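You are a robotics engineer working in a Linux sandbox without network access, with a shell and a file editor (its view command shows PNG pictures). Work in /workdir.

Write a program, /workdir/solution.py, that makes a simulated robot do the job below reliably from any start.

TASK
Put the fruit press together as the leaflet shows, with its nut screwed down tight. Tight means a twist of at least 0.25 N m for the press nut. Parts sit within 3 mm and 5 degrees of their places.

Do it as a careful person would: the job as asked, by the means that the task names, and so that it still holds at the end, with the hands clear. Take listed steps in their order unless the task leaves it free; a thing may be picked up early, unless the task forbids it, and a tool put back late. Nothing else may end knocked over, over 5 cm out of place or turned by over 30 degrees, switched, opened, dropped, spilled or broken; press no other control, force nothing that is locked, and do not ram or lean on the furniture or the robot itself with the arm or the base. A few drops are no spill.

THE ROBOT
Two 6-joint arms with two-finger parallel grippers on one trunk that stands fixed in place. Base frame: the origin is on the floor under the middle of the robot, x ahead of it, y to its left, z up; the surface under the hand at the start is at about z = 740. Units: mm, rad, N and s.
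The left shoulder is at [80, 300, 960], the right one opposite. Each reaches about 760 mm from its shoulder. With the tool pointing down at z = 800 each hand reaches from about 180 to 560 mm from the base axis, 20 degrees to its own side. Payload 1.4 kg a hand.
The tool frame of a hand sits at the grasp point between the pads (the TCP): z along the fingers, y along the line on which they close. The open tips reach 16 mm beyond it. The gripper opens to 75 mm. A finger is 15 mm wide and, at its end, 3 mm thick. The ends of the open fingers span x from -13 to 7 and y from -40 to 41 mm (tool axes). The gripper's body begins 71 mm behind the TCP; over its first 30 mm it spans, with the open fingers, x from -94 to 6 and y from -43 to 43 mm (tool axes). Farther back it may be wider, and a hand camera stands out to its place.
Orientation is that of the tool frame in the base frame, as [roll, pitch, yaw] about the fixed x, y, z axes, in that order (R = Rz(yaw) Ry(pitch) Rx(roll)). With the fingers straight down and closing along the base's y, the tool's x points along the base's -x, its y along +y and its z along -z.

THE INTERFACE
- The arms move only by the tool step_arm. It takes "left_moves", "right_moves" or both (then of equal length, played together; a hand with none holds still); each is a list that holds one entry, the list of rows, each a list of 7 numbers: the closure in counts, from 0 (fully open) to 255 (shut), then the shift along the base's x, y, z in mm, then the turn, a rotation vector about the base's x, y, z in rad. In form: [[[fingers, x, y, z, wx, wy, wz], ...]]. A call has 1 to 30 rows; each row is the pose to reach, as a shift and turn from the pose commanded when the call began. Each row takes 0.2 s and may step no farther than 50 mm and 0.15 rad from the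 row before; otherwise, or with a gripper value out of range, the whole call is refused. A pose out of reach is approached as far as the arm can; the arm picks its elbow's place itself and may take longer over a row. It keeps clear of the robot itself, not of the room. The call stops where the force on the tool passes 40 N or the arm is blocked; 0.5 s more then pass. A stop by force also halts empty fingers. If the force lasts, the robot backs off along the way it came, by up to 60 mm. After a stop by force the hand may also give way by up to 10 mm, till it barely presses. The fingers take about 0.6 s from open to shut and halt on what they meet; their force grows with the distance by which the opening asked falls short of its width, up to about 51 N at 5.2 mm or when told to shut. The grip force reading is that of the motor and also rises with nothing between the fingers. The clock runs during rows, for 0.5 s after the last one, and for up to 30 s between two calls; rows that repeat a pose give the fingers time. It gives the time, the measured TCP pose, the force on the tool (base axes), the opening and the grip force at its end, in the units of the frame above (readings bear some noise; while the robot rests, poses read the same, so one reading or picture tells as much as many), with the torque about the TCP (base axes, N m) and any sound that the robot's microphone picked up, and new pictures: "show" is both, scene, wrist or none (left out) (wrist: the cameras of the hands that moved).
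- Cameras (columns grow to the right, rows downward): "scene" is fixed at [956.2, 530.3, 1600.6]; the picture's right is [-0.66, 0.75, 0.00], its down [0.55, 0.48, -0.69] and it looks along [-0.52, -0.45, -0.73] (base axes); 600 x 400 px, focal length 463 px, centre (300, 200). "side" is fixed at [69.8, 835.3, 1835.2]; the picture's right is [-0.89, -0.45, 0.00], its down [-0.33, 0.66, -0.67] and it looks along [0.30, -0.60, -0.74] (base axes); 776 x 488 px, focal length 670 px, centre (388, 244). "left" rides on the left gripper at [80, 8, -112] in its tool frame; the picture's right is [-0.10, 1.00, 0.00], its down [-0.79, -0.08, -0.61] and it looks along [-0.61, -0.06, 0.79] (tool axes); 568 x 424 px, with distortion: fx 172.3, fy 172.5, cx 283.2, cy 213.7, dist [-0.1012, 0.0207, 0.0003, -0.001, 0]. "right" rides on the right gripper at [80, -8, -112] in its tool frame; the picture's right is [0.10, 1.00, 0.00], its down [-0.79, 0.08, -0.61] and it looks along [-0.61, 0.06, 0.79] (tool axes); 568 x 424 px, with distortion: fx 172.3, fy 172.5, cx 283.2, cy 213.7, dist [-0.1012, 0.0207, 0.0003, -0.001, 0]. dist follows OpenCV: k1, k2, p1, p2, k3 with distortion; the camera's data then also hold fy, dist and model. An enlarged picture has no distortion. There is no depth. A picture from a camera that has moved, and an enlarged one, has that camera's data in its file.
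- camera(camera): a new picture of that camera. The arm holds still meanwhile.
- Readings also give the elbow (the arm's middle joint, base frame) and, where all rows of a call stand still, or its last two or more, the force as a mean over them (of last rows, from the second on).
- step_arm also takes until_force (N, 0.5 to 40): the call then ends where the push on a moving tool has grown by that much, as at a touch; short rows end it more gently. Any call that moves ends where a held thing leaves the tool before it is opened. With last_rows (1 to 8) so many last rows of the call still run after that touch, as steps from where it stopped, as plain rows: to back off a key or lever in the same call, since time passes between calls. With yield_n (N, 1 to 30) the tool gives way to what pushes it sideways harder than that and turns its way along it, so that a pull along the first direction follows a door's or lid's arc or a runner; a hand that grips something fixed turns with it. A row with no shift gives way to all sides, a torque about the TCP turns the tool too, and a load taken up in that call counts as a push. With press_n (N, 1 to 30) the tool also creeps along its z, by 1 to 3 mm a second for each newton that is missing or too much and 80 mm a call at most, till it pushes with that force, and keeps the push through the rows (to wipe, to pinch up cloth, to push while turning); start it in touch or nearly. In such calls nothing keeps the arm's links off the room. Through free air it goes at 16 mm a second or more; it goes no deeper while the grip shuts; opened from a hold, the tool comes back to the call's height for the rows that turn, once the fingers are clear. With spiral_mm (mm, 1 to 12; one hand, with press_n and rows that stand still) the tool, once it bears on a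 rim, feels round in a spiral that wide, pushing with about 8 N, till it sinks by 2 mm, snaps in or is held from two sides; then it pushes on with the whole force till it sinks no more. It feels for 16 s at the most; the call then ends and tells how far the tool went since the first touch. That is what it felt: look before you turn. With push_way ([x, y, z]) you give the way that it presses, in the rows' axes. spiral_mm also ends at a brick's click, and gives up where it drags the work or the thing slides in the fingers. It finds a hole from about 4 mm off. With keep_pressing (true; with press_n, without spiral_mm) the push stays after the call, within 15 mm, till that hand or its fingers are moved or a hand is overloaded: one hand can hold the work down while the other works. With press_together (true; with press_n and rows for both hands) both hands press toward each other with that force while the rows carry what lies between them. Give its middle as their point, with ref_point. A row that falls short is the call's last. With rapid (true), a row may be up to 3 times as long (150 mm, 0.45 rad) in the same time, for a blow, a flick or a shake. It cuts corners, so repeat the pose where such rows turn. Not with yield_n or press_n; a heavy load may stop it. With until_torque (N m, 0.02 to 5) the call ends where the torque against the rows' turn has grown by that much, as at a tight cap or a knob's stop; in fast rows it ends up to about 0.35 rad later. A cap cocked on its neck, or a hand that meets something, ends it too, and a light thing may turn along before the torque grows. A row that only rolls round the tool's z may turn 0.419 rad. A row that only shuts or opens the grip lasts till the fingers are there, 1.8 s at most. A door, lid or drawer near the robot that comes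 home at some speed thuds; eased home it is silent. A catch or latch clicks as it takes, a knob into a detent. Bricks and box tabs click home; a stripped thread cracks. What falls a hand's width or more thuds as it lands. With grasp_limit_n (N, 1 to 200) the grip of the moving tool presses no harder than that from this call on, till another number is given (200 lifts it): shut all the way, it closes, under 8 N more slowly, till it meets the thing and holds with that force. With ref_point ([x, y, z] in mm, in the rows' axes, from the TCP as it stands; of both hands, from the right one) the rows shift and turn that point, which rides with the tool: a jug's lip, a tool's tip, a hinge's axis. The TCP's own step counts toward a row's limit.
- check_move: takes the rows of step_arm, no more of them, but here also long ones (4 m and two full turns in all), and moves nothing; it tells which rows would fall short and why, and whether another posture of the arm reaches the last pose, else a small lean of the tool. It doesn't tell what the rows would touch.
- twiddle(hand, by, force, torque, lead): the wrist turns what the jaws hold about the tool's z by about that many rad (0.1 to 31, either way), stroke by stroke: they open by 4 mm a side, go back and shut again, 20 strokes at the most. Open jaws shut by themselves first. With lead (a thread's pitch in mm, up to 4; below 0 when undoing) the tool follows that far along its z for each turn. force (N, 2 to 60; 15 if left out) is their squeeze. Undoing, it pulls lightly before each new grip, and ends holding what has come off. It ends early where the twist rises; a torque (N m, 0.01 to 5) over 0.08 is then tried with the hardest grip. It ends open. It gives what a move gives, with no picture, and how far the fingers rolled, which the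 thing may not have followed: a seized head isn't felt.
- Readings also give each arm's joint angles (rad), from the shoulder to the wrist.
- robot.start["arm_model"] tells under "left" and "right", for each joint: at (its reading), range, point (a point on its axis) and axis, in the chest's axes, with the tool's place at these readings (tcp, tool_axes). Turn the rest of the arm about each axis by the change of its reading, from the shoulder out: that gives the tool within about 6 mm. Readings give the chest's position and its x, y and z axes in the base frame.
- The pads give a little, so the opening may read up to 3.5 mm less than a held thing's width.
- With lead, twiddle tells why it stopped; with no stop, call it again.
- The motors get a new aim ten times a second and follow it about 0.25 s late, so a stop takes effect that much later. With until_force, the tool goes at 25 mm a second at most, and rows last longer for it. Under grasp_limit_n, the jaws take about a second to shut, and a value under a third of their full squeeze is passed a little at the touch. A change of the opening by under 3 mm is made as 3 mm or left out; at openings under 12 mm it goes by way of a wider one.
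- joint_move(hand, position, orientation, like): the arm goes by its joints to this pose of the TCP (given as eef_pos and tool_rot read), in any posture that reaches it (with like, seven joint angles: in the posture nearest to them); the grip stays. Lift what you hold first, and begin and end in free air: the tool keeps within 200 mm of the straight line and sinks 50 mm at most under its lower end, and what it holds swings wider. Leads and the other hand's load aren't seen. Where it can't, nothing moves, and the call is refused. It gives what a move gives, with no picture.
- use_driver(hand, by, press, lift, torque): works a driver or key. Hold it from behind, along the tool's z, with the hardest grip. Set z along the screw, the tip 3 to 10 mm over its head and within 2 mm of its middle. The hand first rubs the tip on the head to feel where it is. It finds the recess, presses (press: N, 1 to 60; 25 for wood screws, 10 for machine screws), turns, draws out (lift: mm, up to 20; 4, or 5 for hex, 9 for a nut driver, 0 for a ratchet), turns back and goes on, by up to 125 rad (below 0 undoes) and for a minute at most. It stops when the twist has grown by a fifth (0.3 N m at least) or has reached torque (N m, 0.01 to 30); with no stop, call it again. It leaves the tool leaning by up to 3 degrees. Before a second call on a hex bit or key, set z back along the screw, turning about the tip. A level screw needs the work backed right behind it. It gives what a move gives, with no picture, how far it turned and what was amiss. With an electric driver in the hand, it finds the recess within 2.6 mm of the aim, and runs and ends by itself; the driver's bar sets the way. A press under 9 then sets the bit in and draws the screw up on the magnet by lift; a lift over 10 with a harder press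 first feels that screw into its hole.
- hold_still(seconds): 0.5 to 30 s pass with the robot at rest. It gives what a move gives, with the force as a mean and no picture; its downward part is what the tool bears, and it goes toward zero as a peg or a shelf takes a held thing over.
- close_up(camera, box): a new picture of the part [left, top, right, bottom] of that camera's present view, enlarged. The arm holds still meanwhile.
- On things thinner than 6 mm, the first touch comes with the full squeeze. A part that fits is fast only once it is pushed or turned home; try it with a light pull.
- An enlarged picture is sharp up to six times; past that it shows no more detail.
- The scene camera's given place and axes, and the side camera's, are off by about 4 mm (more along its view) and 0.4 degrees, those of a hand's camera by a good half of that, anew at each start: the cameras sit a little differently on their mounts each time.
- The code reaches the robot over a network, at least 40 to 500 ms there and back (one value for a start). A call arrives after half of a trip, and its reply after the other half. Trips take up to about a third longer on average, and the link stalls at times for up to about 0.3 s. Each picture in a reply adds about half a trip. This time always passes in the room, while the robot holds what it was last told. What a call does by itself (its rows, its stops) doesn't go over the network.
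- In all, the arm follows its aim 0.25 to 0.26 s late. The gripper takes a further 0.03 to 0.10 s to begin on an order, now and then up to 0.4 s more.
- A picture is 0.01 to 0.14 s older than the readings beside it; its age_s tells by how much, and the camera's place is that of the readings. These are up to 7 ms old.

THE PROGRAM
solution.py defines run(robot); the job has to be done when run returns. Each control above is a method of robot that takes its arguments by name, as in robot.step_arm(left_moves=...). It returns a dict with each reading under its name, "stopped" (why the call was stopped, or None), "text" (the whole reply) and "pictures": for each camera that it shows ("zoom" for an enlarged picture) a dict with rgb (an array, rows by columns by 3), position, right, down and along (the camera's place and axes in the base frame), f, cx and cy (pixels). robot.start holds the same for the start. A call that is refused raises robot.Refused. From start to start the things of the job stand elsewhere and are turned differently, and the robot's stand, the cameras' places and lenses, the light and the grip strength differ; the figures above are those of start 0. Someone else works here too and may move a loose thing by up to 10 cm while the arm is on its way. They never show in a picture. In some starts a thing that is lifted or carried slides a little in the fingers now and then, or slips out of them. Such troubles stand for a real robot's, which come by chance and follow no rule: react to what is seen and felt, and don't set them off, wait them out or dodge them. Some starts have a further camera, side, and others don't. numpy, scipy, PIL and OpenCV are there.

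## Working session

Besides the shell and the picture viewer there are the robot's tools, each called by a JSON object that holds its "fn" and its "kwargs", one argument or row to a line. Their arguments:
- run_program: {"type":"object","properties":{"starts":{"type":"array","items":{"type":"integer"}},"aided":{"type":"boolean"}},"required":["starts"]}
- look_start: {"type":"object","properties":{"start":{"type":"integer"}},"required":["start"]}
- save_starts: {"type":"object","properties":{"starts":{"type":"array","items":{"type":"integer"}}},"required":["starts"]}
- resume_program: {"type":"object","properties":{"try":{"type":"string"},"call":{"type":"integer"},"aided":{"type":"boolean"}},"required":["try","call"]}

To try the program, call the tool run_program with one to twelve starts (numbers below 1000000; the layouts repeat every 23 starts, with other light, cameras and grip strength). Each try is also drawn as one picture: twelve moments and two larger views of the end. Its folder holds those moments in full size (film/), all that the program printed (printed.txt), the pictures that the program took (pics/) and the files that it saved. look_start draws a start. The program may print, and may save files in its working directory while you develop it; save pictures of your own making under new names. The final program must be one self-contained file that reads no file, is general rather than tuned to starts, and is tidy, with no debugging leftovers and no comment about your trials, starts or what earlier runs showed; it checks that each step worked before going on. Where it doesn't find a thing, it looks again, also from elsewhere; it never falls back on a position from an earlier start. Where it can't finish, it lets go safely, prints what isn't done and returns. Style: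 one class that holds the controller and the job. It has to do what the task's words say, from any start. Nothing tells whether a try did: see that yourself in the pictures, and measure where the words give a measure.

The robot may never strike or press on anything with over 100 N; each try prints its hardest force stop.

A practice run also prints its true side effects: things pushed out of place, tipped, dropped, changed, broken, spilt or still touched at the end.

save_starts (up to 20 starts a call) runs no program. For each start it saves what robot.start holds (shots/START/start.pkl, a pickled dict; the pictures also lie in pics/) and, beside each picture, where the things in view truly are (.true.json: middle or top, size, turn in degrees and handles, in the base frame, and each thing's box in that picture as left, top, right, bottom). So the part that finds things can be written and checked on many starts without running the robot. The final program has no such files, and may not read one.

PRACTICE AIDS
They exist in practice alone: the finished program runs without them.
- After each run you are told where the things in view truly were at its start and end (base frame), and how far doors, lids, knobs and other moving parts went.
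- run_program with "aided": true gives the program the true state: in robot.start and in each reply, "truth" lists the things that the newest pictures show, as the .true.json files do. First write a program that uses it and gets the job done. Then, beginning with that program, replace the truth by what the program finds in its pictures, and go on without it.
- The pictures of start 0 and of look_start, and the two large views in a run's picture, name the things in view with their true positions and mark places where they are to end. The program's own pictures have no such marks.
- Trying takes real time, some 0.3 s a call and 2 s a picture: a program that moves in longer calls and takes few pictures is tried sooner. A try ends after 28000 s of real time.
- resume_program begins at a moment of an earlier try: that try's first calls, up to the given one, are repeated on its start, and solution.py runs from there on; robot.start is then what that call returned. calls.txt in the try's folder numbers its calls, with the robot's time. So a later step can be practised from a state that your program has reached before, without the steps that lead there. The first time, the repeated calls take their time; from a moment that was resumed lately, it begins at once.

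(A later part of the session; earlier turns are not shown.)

```bash
cd /workdir && cat src/f_job.py | sed -n 420,640p
```

```text
        if plan.final and thing.part.slides:
            servo(max(thing.pose[2, 3] - end(0 * UP)[2, 3], drop) * UP, 1.2)
        thing.lost = True
        self.leave(hand)
        thing.pose = end(0 * UP)
        if plan.final:
            views = self.look_at_press(hand, apply(thing.pose, thing.part.skin))
            found = fit(views, thing.part.shape, end(0 * UP), doubt(2, 1.5, 0.02, 0.03), self.shapes(thing))
            thing.pose, thing.lost = found.pose, found.support < 0.5
        else:
            thing.lost = False

    def carry_out(self, plan):
        self.take(plan)
        if plan.onward:
            self.travel(plan.hand, self.base.pose @ plan.end @ inv(self.arms[plan.hand].hold))
            self.take(plan.onward)
        self.put(plan.onward or plan)

    def sits(self, thing, place, play):
        """Whether a thing is in a place, give or take that play in the plane. The nut may be on its way down."""
        miss = apart(thing.part, thing.pose, self.base.pose @ place)
        turn = np.linalg.norm(miss[3:] if thing.part.fits < 10 else tilt_of(thing.pose))
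        lowest = NUT_SEAT - place[2, 3] - 3 if thing.part is NUT else -3
        return np.hypot(*miss[:2]) < play and lowest < miss[2] < 3 + (thing.part is NUT) and turn < 0.05 + play / 100

    def unload(self, failed):
        """Sets down what a hand still holds after its plan has failed: in a stand, or else on the bench."""
        thing, part, slots = failed.thing, failed.thing.part, self.free_slots(failed.thing)
        wanted = np.zeros((2, len(part.grips.costs)), bool)
        wanted[failed.side, failed.grip] = True
        options = [(self.free_spots(thing, [rest], 100), SET_DOWN) for rest in part.rests[::-1 if slots else 1]]
        for poses, shifts in [(slots if failed.final else [], part.approach)] + options:
            ways = poses and self.ways_to_leave(thing, poses, shifts, wanted)
            if ways and ways.merit.any():
                self.arms[failed.hand].plan = self.best_plan(thing, ways, ways)
                return self.put(self.arms[failed.hand].plan)
        raise RuntimeError(f'there is no room to set the {part.name} down')

    def free_hands(self):
        """Draws the working hands out of their trouble, and empties them."""
        for hand in sorted(self.working, key=lambda hand: bool(self.arms[hand].held)):
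            arm = self.arms[hand]
            if not arm.held:
                self.move_fingers(hand, arm.opening + GAP_TO_LEAVE + 2)
            arm.bias = np.zeros(6)
            self.find_aim(hand)
            self.glide(hand, over(self.tool(hand), 10 if arm.held else LIFT, arm.axial), free=False)
            if arm.held:
                self.unload(arm.plan)

    # ---- screwing the nut down

    def crank_poses(self, hand, nut, lean, angles, rise=0.0):
        """The tool with its fingertips at the nut's bar, by those angles round from the side away from the hand."""
        centre = np.r_[self.base.pose[:2, 3], nut.pose[2, 3] + BAR_HEIGHT - 8 + rise]
        bearing = bearing_of(hand, centre)
        R = tool_turn(bearing + 0.35 * (np.minimum(angles, np.pi) - np.pi / 2), lean)
        return pose(centre + CRANK_RADIUS * about(2, bearing + angles)[..., 0] - R @ TIP, R)

    def crank_angle(self, hand):
        """How far round the spindle the fingertips truly are."""
        centre = self.base.pose[:3, 3]
        way = apply(self.tool(hand), TIP) - centre
        return (np.arctan2(way[1], way[0]) - bearing_of(hand, centre) + 0.8) % (2 * np.pi) - 0.8

    def choose_crank(self, nut):
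        """The hand and the lean that serve best to push the bar round."""
        balls, obstacles = gripper_balls(0), self.obstacles(nut) + [(drum(17, 0, 41), nut.pose)]

        def merit(hand, lean):
            angles = np.linspace(0.35, 4.5, 15)
            tools = np.vstack([self.crank_poses(hand, nut, lean, angles, rise) for rise in (-4, 30)])
            clear = clearance(placed_balls(tools, balls), balls[:, 3], obstacles).min()
            return min(self.spare(hand, tools).min() / 0.2, 1) + min(clear / 5, 1) - 0.5 * lean

        return max(product(SIDE, np.arange(0.6, 1.25, 0.05)), key=lambda option: merit(*option))

    def strain(self, hand, nut, lean):
        """Leans the fingertips on the bar harder and harder. Gives the twist that it stands, or 0 if it turns on."""
        for share in (0.5, 0.8, 1, 1):
            angle = self.crank_angle(hand)
            way = about(2, bearing_of(hand, self.base.pose[:3, 3]) + angle - np.pi / 2)[:, 0]
            self.follow(hand, self.posture_for(hand, self.crank_poses(hand, nut, lean, np.full(2, angle))),
                        push=share * TWIST / CRANK_RADIUS * way, free=False)
            if angle - self.crank_angle(hand) > 0.3:
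                return 0.0
        return -self.arms[hand].force @ way * CRANK_RADIUS if angle - self.crank_angle(hand) < 0.06 else 0.0

    def crank(self, hand, nut, lean):
        """Pushes the bar on by about half a turn, or till the nut is tight. Gives the twist that it has stood."""
        def sweep(angles, rise=0.0):
            return self.posture_for(hand, self.crank_poses(hand, nut, lean, angles, rise))

        angle = (yaw_of(nut.pose) - bearing_of(hand, nut.pose[:3, 3]) - 0.8) % np.pi + 1.4
        self.travel(hand, self.crank_poses(hand, nut, lean, angle, 32))
        self.glide(hand, self.crank_poses(hand, nut, lean, angle))
        step = 0.7 if nut.pose[2, 3] < BENCH_Z + NUT_SEAT + 3 else 2.0
        borne = 0.0
        while angle > 0.4 and borne < TIGHT:
            start, angle = angle, max(angle - step, 0.35)
            self.follow(hand, sweep(np.linspace(start, angle, int((start - angle) / 0.25) + 2)[1:]), free=False)
            if self.crank_angle(hand) > angle + 0.3:
                borne = self.strain(hand, nut, lean)
                angle = self.crank_angle(hand)
        angle = self.crank_angle(hand) + 0.15
        self.follow(hand, [sweep(angle)] * 2 + [sweep(angle, rise) for rise in (11, 22, 32)], free=False)
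        return borne

    def look_at_nut(self, hand, nut):
        """Measures the height of the nut on the spindle and the turn of its bar."""
        centre = np.r_[self.base.pose[:2, 3], nut.pose[2, 3]]
        views = self.look_at_press(hand, centre + drum(62, -5, 45).corners[0])
        others = self.shapes(nut)
        seen = [[(view, thinned(visible_edges(view, NUT.shape, T, others), 150)) for view in views]
                for T in pose(centre) @ turned(48)[:24]]
        turn = np.argmax([sum(agreement(view, e, e.uv[None], 4)[0] for view, e in both if len(e.uv)) for both in seen])
        found = fit(views, NUT.shape, standing(*centre, turn * np.pi / 24), doubt(1, 2, 0.02, 0.1), others)
        nut.pose = found.pose
        if found.support < FOUND or np.linalg.norm(nut.pose[:2, 3] - centre[:2]) > 4 or tilt_of(nut.pose) > 0.12:
            nut.lost = True
            raise RuntimeError('the nut is not on the spindle')

    def tighten(self, nut):
        """Cranks the nut down till it has twice stood the full twist."""
        hand, lean = self.choose_crank(nut)
        self.travel(hand, self.crank_poses(hand, nut, lean, np.pi / 2, 45))
        self.move_fingers(hand, 0)
        self.look_at_nut(hand, nut)
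        proofs = 0
        for _ in range(24):
            borne = self.crank(hand, nut, lean)
            proofs = proofs + 1 if borne >= TIGHT else 0
            self.look_at_nut(hand, nut)
            if proofs >= 2 and nut.pose[2, 3] < BENCH_Z + NUT_SEAT + 3:
                print(f'the nut stands a twist of {borne / 1000:.2f} N m')
                return
        raise RuntimeError('the nut does not come tight')

    # ---- the job

    def prepare(self):
        """Finds the press, calibrates both arms by it, and finds the parts."""
        for hand in SIDE:
            self.find_aim(hand)
            self.follow(hand, np.linspace(self.posture(hand), self.posture(hand) - [0, 0.25, 0, 0, 0, 0], 5)[1:])
            self.park(hand)
        self.find_base()
        for hand in SIDE:
            self.calibrate(hand)
            self.learn_fingers(hand)
        self.survey()

    def open_steps(self):
        """The steps of the leaflet that are still to be done."""
        return [(part, place) for part, place in STEPS
                if not any(thing.placed and thing.part is part and self.sits(thing, place, 8) for thing in self.things)]

    def do_step(self):
        """Brings a part to its place in the first open step of the leaflet, and sees that it sits there."""
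        troubles, troubled = 0, False
        for attempt in range(20):
            plan = None
            try:
                if troubled:
                    self.free_hands()
                    self.audit()
                troubled = False
                part, place = self.open_steps()[0]
                for thing in self.things:
                    if thing.lost:
                        self.hunt(thing, place)
                loose = [thing for thing in self.things if thing.part is part and not thing.placed]
                for thing in loose:
                    if self.sits(thing, place, min(2.2 + 0.2 * attempt, 3)):
                        if part is NUT:
                            self.tighten(thing)
                        thing.placed = True
                        return
                plan = self.choose(loose, [place for other, place in self.open_steps() if other is part])
                self.carry_out(plan)
            except self.troubles as trouble:
                troubles, troubled = troubles + 1, True
                if troubles > 8:
                    raise
                print(f'{trouble}; trying again')
            if plan and (troubled or plan.final):
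                plan.thing.failures += (plan,)
        raise RuntimeError('a part does not stay in its place')

    def assemble(self):
        """Does the job as far as it can, tells what is left undone, and clears the hands away."""
        try:
            self.prepare()
            for _ in range(2 * len(STEPS)):
                if self.open_steps():
                    self.do_step()
        except self.troubles as trouble:
            print(trouble)
        undone = ', '.join(dict.fromkeys(part.name for part, _ in self.open_steps()))
        print(f'not done: {undone}' if undone else 'the press is put together')
        for _ in range(3):
            with suppress(*self.troubles):
                if undone:
                    self.free_hands()
                for hand in list(self.working):
                    self.park(hand)
                return


def run(robot):
    PressAssembler(robot).assemble()
```

```bash
cd /workdir && cat src/e_job.py
```

```text
# --------------------------------------------------------------------------------------------------------- job

HOVER, LIFT = 40.0, 30.0  # over a grip: where the hand looks from, and how far it lifts straight up
SET_DOWN, HAND_OVER = np.outer([25, 6], UP), np.zeros((1, 3))  # the approach to a spot on the bench, and in the air
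TWIST, TIGHT = 750.0, 375.0  # N mm, put on the nut and to be felt: over the 250 asked, as the joints have friction
GOOD = 2.6  # the merit of a grip that needs no better
FOUND, SURE = 0.42, 0.58  # the least support of a fit that is believed: where a thing is expected, and elsewhere

# A thing is lost while its pose isn't known, and moved once a hand has been at it. Its failures are the plans that
# didn't get it home, and refuted are the poses at which a closer look didn't find it.
Thing = make_dataclass('Thing', ['part', 'pose', ('placed', bool, False), ('lost', bool, False),
                                 ('moved', bool, False), ('failures', tuple, ()), ('refuted', tuple, ())], eq=False)


def is_fallen(thing):
    return (thing.pose @ thing.part.likes)[:, 2, 2].max() < 0.99


class PressAssembler:
    """Drives the arms and cameras, and puts the press together. A step that fails raises RuntimeError."""

    def __init__(self, robot):
        self.robot, self.troubles = robot, (RuntimeError, robot.Refused)
        self.errors = np.r_[np.zeros(9), ARM_TYPICAL, ARM_TYPICAL]
        self.cov = np.diag(np.r_[30, 30, 0.1, [4] * 3, [0.005] * 3, ARM_SPREAD, ARM_SPREAD] ** 2)
        self.arms = {hand: SimpleNamespace(closure=0, bias=np.zeros(6), held=None, astray=True, axial=False)
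                     for hand in SIDE}
        self.read(robot.start)
        self.lenses = {name: robot.start['pictures'][name] for name in ('scene', *SIDE)}
        self.mounts = {name: new_view(lens).camera for name, lens in self.lenses.items()}
        for hand, arm in self.arms.items():
            arm.aim = arm.read
            self.mounts[hand] = inv(arm.read) @ self.mounts[hand]
        self.things, self.base, self.bench, self.working = [], None, None, set()
        self.chance = np.random.default_rng(0)

    # ---- state

    def read(self, reply):
        for hand, arm in self.arms.items():
            arm.read = pose(reply[hand + '_eef_pos'], Rotation.from_euler('xyz', reply[hand + '_tool_rot']).as_matrix())
            arm.joints, arm.opening = inverse(hand, arm.read), reply[hand + '_opening']
            arm.force = np.array(reply[hand + '_ft_force'])

    def load(self, hand):
        held = self.arms[hand].held
        return held.part.mass if held else 0.0

    def posture(self, hand, errors=None):
        """The true joint angles."""
        arm, errors = self.arms[hand], self.errors if errors is None else errors
        return true_joints(hand, arm.joints, inverse(hand, arm.aim), self.load(hand), errors[ARM[hand]])

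    def tool(self, hand, errors=None):
        """Where the tool truly is."""
        errors = self.errors if errors is None else errors
        return forward(hand, self.posture(hand, errors), errors[ARM[hand]])

    def tool_for(self, hand, q):
        return forward(hand, q, self.errors[ARM[hand]])

    def posture_for(self, hand, T):
        return inverse(hand, np.asarray(T), self.errors[ARM[hand]])

    def room(self, hand, q):
        return room(q - self.errors[ARM[hand]][OFFSETS])

    def spare(self, hand, tools):
        """How far tool poses stay within the joints' ranges."""
        return self.room(hand, self.posture_for(hand, tools))

    def add(self, part, T):
        self.things.append(Thing(part, T))
        return self.things[-1]

    def move_held(self, *hands):
        for hand in hands:
            if self.arms[hand].held:
                self.arms[hand].held.pose = self.tool(hand) @ self.arms[hand].hold

    def shapes(self, *but):
        return [(thing.part.shape, thing.pose) for thing in self.things if thing not in but and not thing.lost]

    def trunk(self):
        return TRUNK, pose(np.mean([self.errors[ARM[hand]][MOUNT] for hand in SIDE], 0) + BENCH_Z * UP)

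    def obstacles(self, *but):
        return [(thing.part.solid, thing.pose) for thing in self.things if thing not in but] + [self.trunk()]

    def in_press(self, thing):
        skin = apply(inv(self.base.pose) @ thing.pose, thing.part.skin)
        return np.hypot(*skin.mean(0)[:2]) < 125 and skin[:, 2].min() > 30

    def slots(self, part):
        """Each place for a part in the stands: the stand, the pose, and the thing that is in it, if any."""
        for kind_of_stand, content, places in STANDS:
            for stand, place in product(self.things, places if content is part else ()):
                if stand.part is kind_of_stand:
                    T = stand.pose @ place
                    inside = [thing for thing in self.things if thing.part is part and not thing.lost
                              and np.linalg.norm(apart(part, thing.pose, T) * [1, 1, 2, 60, 60, 30]) < 15]
                    yield stand, T, (inside or [None])[0]

    def contents(self, stand):
        """What a stand holds: each thing, and its place in the stand."""
        return {thing: inv(stand.pose) @ likeness(part, T, thing.pose)
                for _, part, _ in STANDS for other, T, thing in self.slots(part) if thing and other is stand}

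    def with_contents(self, thing):
        """The kind of a thing; of a stand, with what it holds."""
        contents = self.contents(thing)
        return loaded(thing.part, next(iter(contents)).part, contents.values()) if contents else thing.part

    def relocate(self, thing, T):
        """Notes a thing's new pose. What it holds goes along."""
        for content, place in self.contents(thing).items():
            content.pose = T @ (inv(thing.pose) @ content.pose if content.moved else place)
        thing.pose, thing.lost = T, False

    # ---- moving

    def play(self, hand, aims, **options):
        """Sends the arm through the aims. Gives the reason why it was stopped, if it was."""
        arm, before, stopped = self.arms[hand], self.arms[hand].read, None
        aims = [T for a, b in zip([arm.aim] + aims, aims) for T in between(a, b, 48, 0.145)]
        for first in range(0, len(aims), 30):
            rows = [[arm.closure, *offset(T, arm.aim).tolist()] for T in aims[first:first + 30]]
            reply = self.robot.step_arm(**{hand + '_moves': [rows]}, **options)
            self.read(reply)
            stopped = reply['stopped'] or ('out of reach' if 'out of reach' in reply['text'] else None)
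            arm.aim = aims[first:first + 30][-1]
            if stopped:
                for reset in self.arms.values() if reply['stopped'] else [arm]:
                    reset.aim, reset.astray = reset.read, True
                break
        rest = np.arange(len(self.errors))[ARM[hand]][REST]
        kept = np.exp(-np.linalg.norm(arm.read[:3, 3] - before[:3, 3]) / 100)
        self.errors[rest] *= kept
        self.cov[rest] *= kept
        self.cov[:, rest] *= kept
        self.cov[rest, rest] += (1 - kept ** 2) * ARM_SPREAD[REST] ** 2
        self.move_held(hand)
        return stopped

    def follow(self, hand, postures, push=(0, 0, 0), free=True):
        """Leads the tool through true postures, one a row, making up for the arm's errors, its lag and its load.
        push: a force to be put on what the tool meets. free: the way is clear, so a miss tells of a bias."""
        arm, errors, load = self.arms[hand], self.errors[ARM[hand]], self.load(hand)
        last, travel, aims = self.posture(hand), 0, []
        for q in postures:
            last, travel, reading = q, 0.6 * travel + q - last, q - errors[OFFSETS]
            reading += q - true_joints(hand, reading, reading, load, errors)
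            point = apply(forward(hand, q), apply(arm.hold, arm.held.part.middle) if arm.held else PAD)
            give = joint_torques(hand, q, point, push - load * GRAVITY) / STIFFNESS
            aim = reading + LAG * travel / (np.abs(travel) + LAG_ONSET) + give + arm.bias
            aims.append(forward(hand, within_range(aim)))
        stopped = self.play(hand, aims)
        if arm.held and arm.opening < max(arm.width - 2.5, arm.width / 2):
            thing, arm.held = arm.held, None
            thing.pose, thing.lost = shifted(thing.pose, (BENCH_Z - thing.pose[2, 3]) * UP), True
            raise RuntimeError(f'the {thing.part.name} slipped out of the fingers')
        if stopped and (free or 'blocked' not in stopped):
            raise RuntimeError(f'the {hand} arm was stopped: {stopped}')
        if free:
            arm.bias = (arm.bias + 0.3 * (postures[-1] - self.posture(hand)).clip(-0.02, 0.02)).clip(-0.04, 0.04)

    def glide(self, hand, T, pace=10.0, **options):
        """Moves the tool straight to a pose, by pace mm a row."""
        self.follow(hand, self.posture_for(hand, between(self.tool(hand), T, pace, 0.05)), **options)

    def servo(self, hand, T, point, tolerance):
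        """Glides to a pose over and over, till a point in the tool's frame is there. Tells whether it came near."""
        arm, bias = self.arms[hand], self.arms[hand].bias
        for _ in range(6):
            miss = np.linalg.norm((apply(self.tool(hand), point) - apply(T, point)) * [1, 1, 0.6])
            if miss < tolerance:
                break
            self.glide(hand, T)
        if miss > tolerance + 3:
            arm.bias = bias
        return miss <= tolerance + 3

    def set_fingers(self, hand, opening):
        """Notes the opening for the rows to come."""
        self.arms[hand].closure = int(np.clip(round(255 * (1 - opening / 75)), 0, 255))

    def move_fingers(self, hand, opening):
        self.set_fingers(hand, opening)
        self.play(hand, [self.arms[hand].aim] * 2)

    def hazard(self, hand, ways):
        """For straight ways in joint space (ways x steps x 6): their cost, and the clearance at each step."""
        arm = self.arms[hand]
        balls = gripper_balls(round(max(arm.opening, 75 * (1 - arm.closure / 255))))
        if arm.held:
            balls = np.vstack([balls, level(apply(arm.hold, arm.held.part.skin), 0.5)])
        postures = ways.reshape(-1, 6)
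        balls = arm_balls(hand, postures, self.tool_for(hand, postures), balls)
        obstacles, other = self.obstacles(arm.held), OTHER[hand]
        if other in self.working:
            obstacles += arm_obstacles(other, self.posture(other), self.tool(other), self.arms[other].opening)
        clear = clearance(*balls, obstacles).reshape(ways.shape[:2])
        cost = 1 + np.maximum(22 - clear, 0) ** 2 / 25 + 150 * np.maximum(2 - clear, 0)
        if self.base:
            zone = clearance(*balls, [(LEAFLET_ZONE, self.base.pose)]).reshape(ways.shape[:2])
            cost += np.maximum(10 - zone, 0) / 4
        return cost.mean(1) * np.linalg.norm((ways[:, -1] - ways[:, 0]) * LEVERS, axis=1), clear

    def exits(self, hand, q):
        """The cheapest ways out of a posture into the open: (cost, posture) pairs."""
        sideways = [r * about(2, yaw)[:, 0] for r in (45, 100) for yaw in np.arange(8) * np.pi / 4]
        shifts = np.array([side + up * UP for side in [np.zeros(3)] + sideways for up in (0, 45)])
        ends = self.posture_for(hand, shifted(self.tool_for(hand, q), shifts))
        ends = np.vstack([ends - [0, back, 0, 0, 0, 0] for back in (0, 0.1, 0.2, 0.35)])[1:]
        ends = ends[self.room(hand, ends) > 0.02]
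        costs, clear = self.hazard(hand, np.linspace(q, ends, 9, axis=1))
        best = np.argsort(costs + 25 * (30 - clear[:, -1]))[:6]
        high = np.argsort(costs - 3 * forward(hand, ends)[:, 2, 3])[:4]
        return [(0.0, q)] + [(costs[i], ends[i]) for i in {*best, *high}]

    def route(self, hand, goal):
        """Postures, one a row, that lead to the goal well clear of everything, and slowly where it is tight."""
        start = self.posture(hand)

        def line(a, b):
            return np.linspace(a, b, int(np.linalg.norm((b - a) * LEVERS) / 12) + 2)

        options = []
        for (out, a), (back, b) in product(self.exits(hand, start), self.exits(hand, goal)):
            for middle in ([], [(a + b) / 2 - [0, 0.25, -0.1, 0, 0, 0]], [(a + b) / 2 - [0, 0.5, -0.4, 0, 0, 0]]):
                corners = np.array([a, *middle, b])
                if not middle or self.room(hand, middle[0]) > 0:
                    options.append((out + back + np.linalg.norm(np.diff(corners, axis=0) * LEVERS, axis=1).sum(),
                                    out + back, corners))
        least, best = np.inf, None
        for bound, cost, corners in sorted(options, key=by_score)[:150]:
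            if bound > 0.9 * least:
                break
            cost += sum(self.hazard(hand, line(a, b)[None])[0][0] for a, b in zip(corners, corners[1:]))
            if cost < least:
                least, best = cost, [start, *corners, goal]
        way = np.vstack([line(a, b) for a, b in zip(best, best[1:])])
        steps = np.linalg.norm(np.diff(way, axis=0) * LEVERS, axis=1)
        gone = np.r_[0, np.cumsum(steps)]
        clear = self.hazard(hand, way[None])[1][0]
        pace = np.minimum(1.6 * clear, 12 + 0.5 * np.minimum(gone, gone[-1] - gone)).clip(8, 42)
        rows = np.r_[0, np.cumsum(steps / pace[1:])]
        return np.column_stack([np.interp(np.linspace(0, rows[-1], int(rows[-1]) + 2)[1:], rows, q) for q in way.T])

    def travel(self, hand, T):
        """Takes the tool to a pose, after parking the other arm unless that holds a thing out."""
        if OTHER[hand] in self.working and not self.arms[OTHER[hand]].held:
            self.park(OTHER[hand])
        self.working.add(hand)
        self.find_aim(hand)
        self.follow(hand, self.route(hand, self.posture_for(hand, T)))

    def find_aim(self, hand):
        """Sets the commanded pose anew where it isn't known, as at the start and after a stop."""
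        arm = self.arms[hand]
        for _ in range(3):
            if arm.astray:
                T = forward(hand, (arm.joints - [0, 0.02, 0, 0, 0, 0]).clip(JOINT_LOW + 0.03, JOINT_HIGH - 0.03))
                angles = Rotation.from_matrix(T[:3, :3]).as_euler('xyz')
                with suppress(self.robot.Refused):
                    reply = self.robot.joint_move(hand=hand, position=T[:3, 3].tolist(), orientation=angles.tolist())
                    self.read(reply)
                    arm.astray, arm.bias = bool(reply['stopped']), np.zeros(6)
                    arm.aim = arm.read if arm.astray else T

    def park(self, hand):
        """Folds an arm away to its side, where it hides the least from the scene camera."""
        eye = self.mounts['scene'][:3, 3]
        rays = unit(self.work_area(60) - eye)
        postures = [np.array([SIDE[hand] * turn, -0.05, 1.65, 1.4, 0, 0]) for turn in (0.9, 1.3, 1.7, 2.1)]
        hidden = [np.isfinite(cast(arm_shape(hand, q), eye, rays)[0]).mean() + 0.02 * abs(q[0]) for q in postures]
        self.find_aim(hand)
        self.follow(hand, self.route(hand, postures[np.argmin(hidden)]))
        self.working.discard(hand)

    # ---- seeing

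    def camera_pose(self, camera, errors):
        if camera == 'scene':
            return twist(self.mounts[camera], errors[SCENE])
        seat = errors[ARM[camera]][SEAT]
        return self.tool(camera, errors) @ self.mounts[camera] @ pose(seat[:3], rot(seat[3:]))

    def look(self, camera, points):
        """An enlarged view of the points."""
        lens, T = self.lenses[camera], self.camera_pose(camera, self.errors)
        size, P = np.array(lens['rgb'].shape[1::-1]), apply(inv(T), points)
        slant = P[:, :2] / np.maximum(P[:, 2], 0.5 * np.linalg.norm(P[:, :2], axis=1))[:, None]
        k1, k2 = lens.get('dist', (0, 0))[:2]
        off_axis = (slant ** 2).sum(1, keepdims=True)
        uv = ([lens['cx'], lens['cy']] + lens['f'] * slant * (1 + k1 * off_axis + k2 * off_axis ** 2)).clip(0, size)
        half = size / 2 * np.clip(((np.ptp(uv, axis=0) + 10) / size).max(), 1 / 6, 0.9)
        middle = ((uv.min(0) + uv.max(0)) / 2).clip(half, size - half)
        box = np.r_[middle - half, middle + half].tolist()
        view = new_view(self.robot.close_up(camera=camera, box=box)['pictures']['zoom'])
        view.name, view.camera, view.screens = camera, T, [self.trunk()]
        for hand, arm in self.arms.items():
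            view.screens.append((gripper_shape(round(arm.opening)), self.tool(hand)))
            if hand != camera:
                view.screens.append((arm_shape(hand, self.posture(hand)), np.eye(4)))
        return view

    def press_pose(self, errors):
        return standing(errors[0], errors[1], BENCH_Z, errors[2])

    def learn(self, view, shape, place, others):
        """Fits a landmark, whose pose place() gives, and corrects the errors by it, as a Kalman filter does."""
        taken = np.r_[PRESS, ARM.get(view.name, SCENE)]

        def seen(errors):
            return view.camera @ inv(self.camera_pose(view.name, errors)) @ place(errors)

        def slopes(errors):
            here, J = seen(errors), np.zeros((6, len(errors)))
            for i in taken:
                J[:, i] = offset(seen(errors + 1e-5 * (np.arange(len(errors)) == i)), here) / 1e-5
            return here, J, J @ self.cov @ J.T + doubt(0.15, 0.15, 0.0005, 0.0005)

        here, J, spread = slopes(self.errors)
        found = fit([view], shape, here, spread, others)
        if found.support < FOUND or found.count < 30:
            return False
        errors = self.errors
        for again in (False, True, True):
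            if again:
                here, J, spread = slopes(errors)
            surprise = offset(found.pose, here) + J @ (errors - self.errors)
            errors = self.errors + self.cov @ J.T @ np.linalg.solve(spread, surprise)
        gain = J @ self.cov
        self.cov = self.cov - gain.T @ found.information @ np.linalg.solve(np.eye(6) + spread @ found.information, gain)
        self.cov = (self.cov + self.cov.T) / 2
        change = self.press_pose(errors) @ inv(self.press_pose(self.errors))
        self.errors = errors
        for thing in self.things:
            thing.pose = change @ thing.pose
        self.move_held(*SIDE)
        view.camera = self.camera_pose(view.name, errors)
        return True

    def look_at_press(self, hand, points):
        """Views of the points from the hand and from the scene camera, each set right by the base in it."""
        base = apply(self.base.pose, BASE.skin)
        near = base[np.linalg.norm((base - points.mean(0))[:, :2], axis=1) < 85]
        views = []
        for camera, landmark in (('scene', base), (hand, near)):
            views.append(self.look(camera, np.vstack([points, landmark])))
            self.learn(views[-1], BASE.shape, self.press_pose, self.shapes(self.base))
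        for view in views:
            view.camera = self.camera_pose(view.name, self.errors)
        return views

    def work_area(self, step):
        """Places on the bench where things may be: around the press, or before the robot till that is found."""
        if self.base:
            return apply(self.base.pose, level(np.mgrid[-230:290:step, -480:480:step].reshape(2, -1).T, 0))
        return level(np.mgrid[300:720:step, -500:600:step].reshape(2, -1).T, BENCH_Z)

    def viewpoint(self, hand, target, distance, slant, swing):
        """A tool pose whose camera sees the target from about so far, so much off the vertical, and so far round."""
        bearing = bearing_of(hand, target)
        wishes = np.array(list(product(distance * np.array([1, 1.15, 1.3, 1.6, 2, 0.7]), np.arange(0.2, 1.2, 0.1),
                                       swing * np.array([1, 0.7, 0.4, 0]))))
        far, slants, swings = wishes.T
        eyes = target - far[:, None] * tool_turn(bearing + swings, slants)[:, :, 2]
        R = tool_turn(bearing + swings, slants - 0.15)
        tools = pose(eyes - R @ self.mounts[hand][:3, 3], R)
        balls = gripper_balls(75)
        fine = (self.spare(hand, tools) > 0.12) & (tools[:, 2, 3] > BENCH_Z + 165)
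        fine &= clearance(placed_balls(tools, balls), balls[:, 3], self.obstacles()) > 25
        if not fine.any():
            raise RuntimeError(f'the {hand} hand finds no place to look from')
        misfit = np.abs((wishes - [distance, slant, swing]) / [150, 0.4, 0.6]).sum(1)
        return tools[np.argmin(np.where(fine, misfit, np.inf))]

    def nearest_hand(self, points):
        return min(SIDE, key=lambda hand: np.linalg.norm(points.mean(0) - SHOULDER[hand]))

    def find(self, part, sights, count=1):
        """Up to count poses at which a part stands on the bench. sights: pairs of views and places that they show."""
        fits = []
        for views, places in sights:
            places = places[clearance(places[:, None] + 6 * UP, np.zeros(1), self.obstacles()) > 3]
            for T in search(views, part, part.rests[0], places, 3 + 3 * count):
                each = [fit([view], part.shape, T, doubt(5, 2, 0.008, 0.1), self.shapes(), False) for view in views]
                counts = np.array([found.count for found in each])
                best = max(each, key=lambda found: found.support * np.sqrt(found.count))
                support = np.array([found.support for found in each]) @ counts / (counts.sum() + 10)
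                fits.append(((support + best.support) / 2, standing(*best.pose[:2, 3], BENCH_Z, yaw_of(best.pose))))
        poses = []
        for support, T in sorted(fits, key=by_score, reverse=True):
            free = may_rest(part, T, self.obstacles() + [(part.solid, S) for S in poses])
            if support > SURE and free and all(np.linalg.norm(offset(T, S)[:3]) > 20 for S in poses):
                poses.append(T)
        return poses[:count]

    def view_from_above(self, hand, points, slant, swing):
        """A hand's view of the points, set right by the base where that shows in it."""
        self.set_fingers(hand, 75)
        self.travel(hand, self.viewpoint(hand, points.mean(0), 250 + 0.3 * np.ptp(points, axis=0).max(), slant, swing))
        view = self.look(hand, points)
        if self.base:
            self.learn(view, BASE.shape, self.press_pose, self.shapes(self.base))
        return view

    def find_base(self):
        """Finds the base with the scene camera, or else with a hand's."""
        for camera in ('scene', 'left', 'right'):
            area = self.work_area(8)
            view = self.look(camera, area) if camera == 'scene' else self.view_from_above(camera, area, 0.6, 0)
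            for T in self.find(BASE, [([view], area)]):
                view = self.look(camera, apply(T, 1.3 * BASE.skin))
                found = max((fit([view], BASE.shape, S, doubt(4, 4, 0.02, 0.05), []) for S in T @ turned(30)),
                            key=lambda found: found.support)
                self.errors[PRESS] = *found.pose[:2, 3], yaw_of(found.pose)
                if self.learn(view, BASE.shape, self.press_pose, []):
                    self.base = self.add(BASE, self.press_pose(self.errors))
                    return
        raise RuntimeError('the base is not to be found')

    def calibrate(self, hand):
        """Learns an arm's errors from views of the base from several sides."""
        self.set_fingers(hand, 40)
        learnt = 0
        for wish in (330, 0.6, 0), (300, 0.5, 0.7), (280, 0.8, -0.7), (300, 0.4, -0.3), (350, 0.8, 0.3):
            self.travel(hand, self.viewpoint(hand, apply(self.base.pose, 60 * UP), *wish))
            view = self.look(hand, apply(self.base.pose, (1.1 if learnt else 1.4) * BASE.skin))
            learnt += self.learn(view, BASE.shape, self.press_pose, self.shapes(self.base))
            if learnt == 3:
                return
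        raise RuntimeError(f'the {hand} camera does not make out the base')

    def learn_fingers(self, hand):
        """Learns how a hand's camera sits from its view of the fingers."""
        fingers = gripper_shape(round(self.arms[hand].opening))
        view = self.look(hand, apply(self.tool(hand), fingers.marks[:, 0]))
        view.screens = []
        self.learn(view, fingers, lambda errors: self.tool(hand, errors), self.shapes())
```

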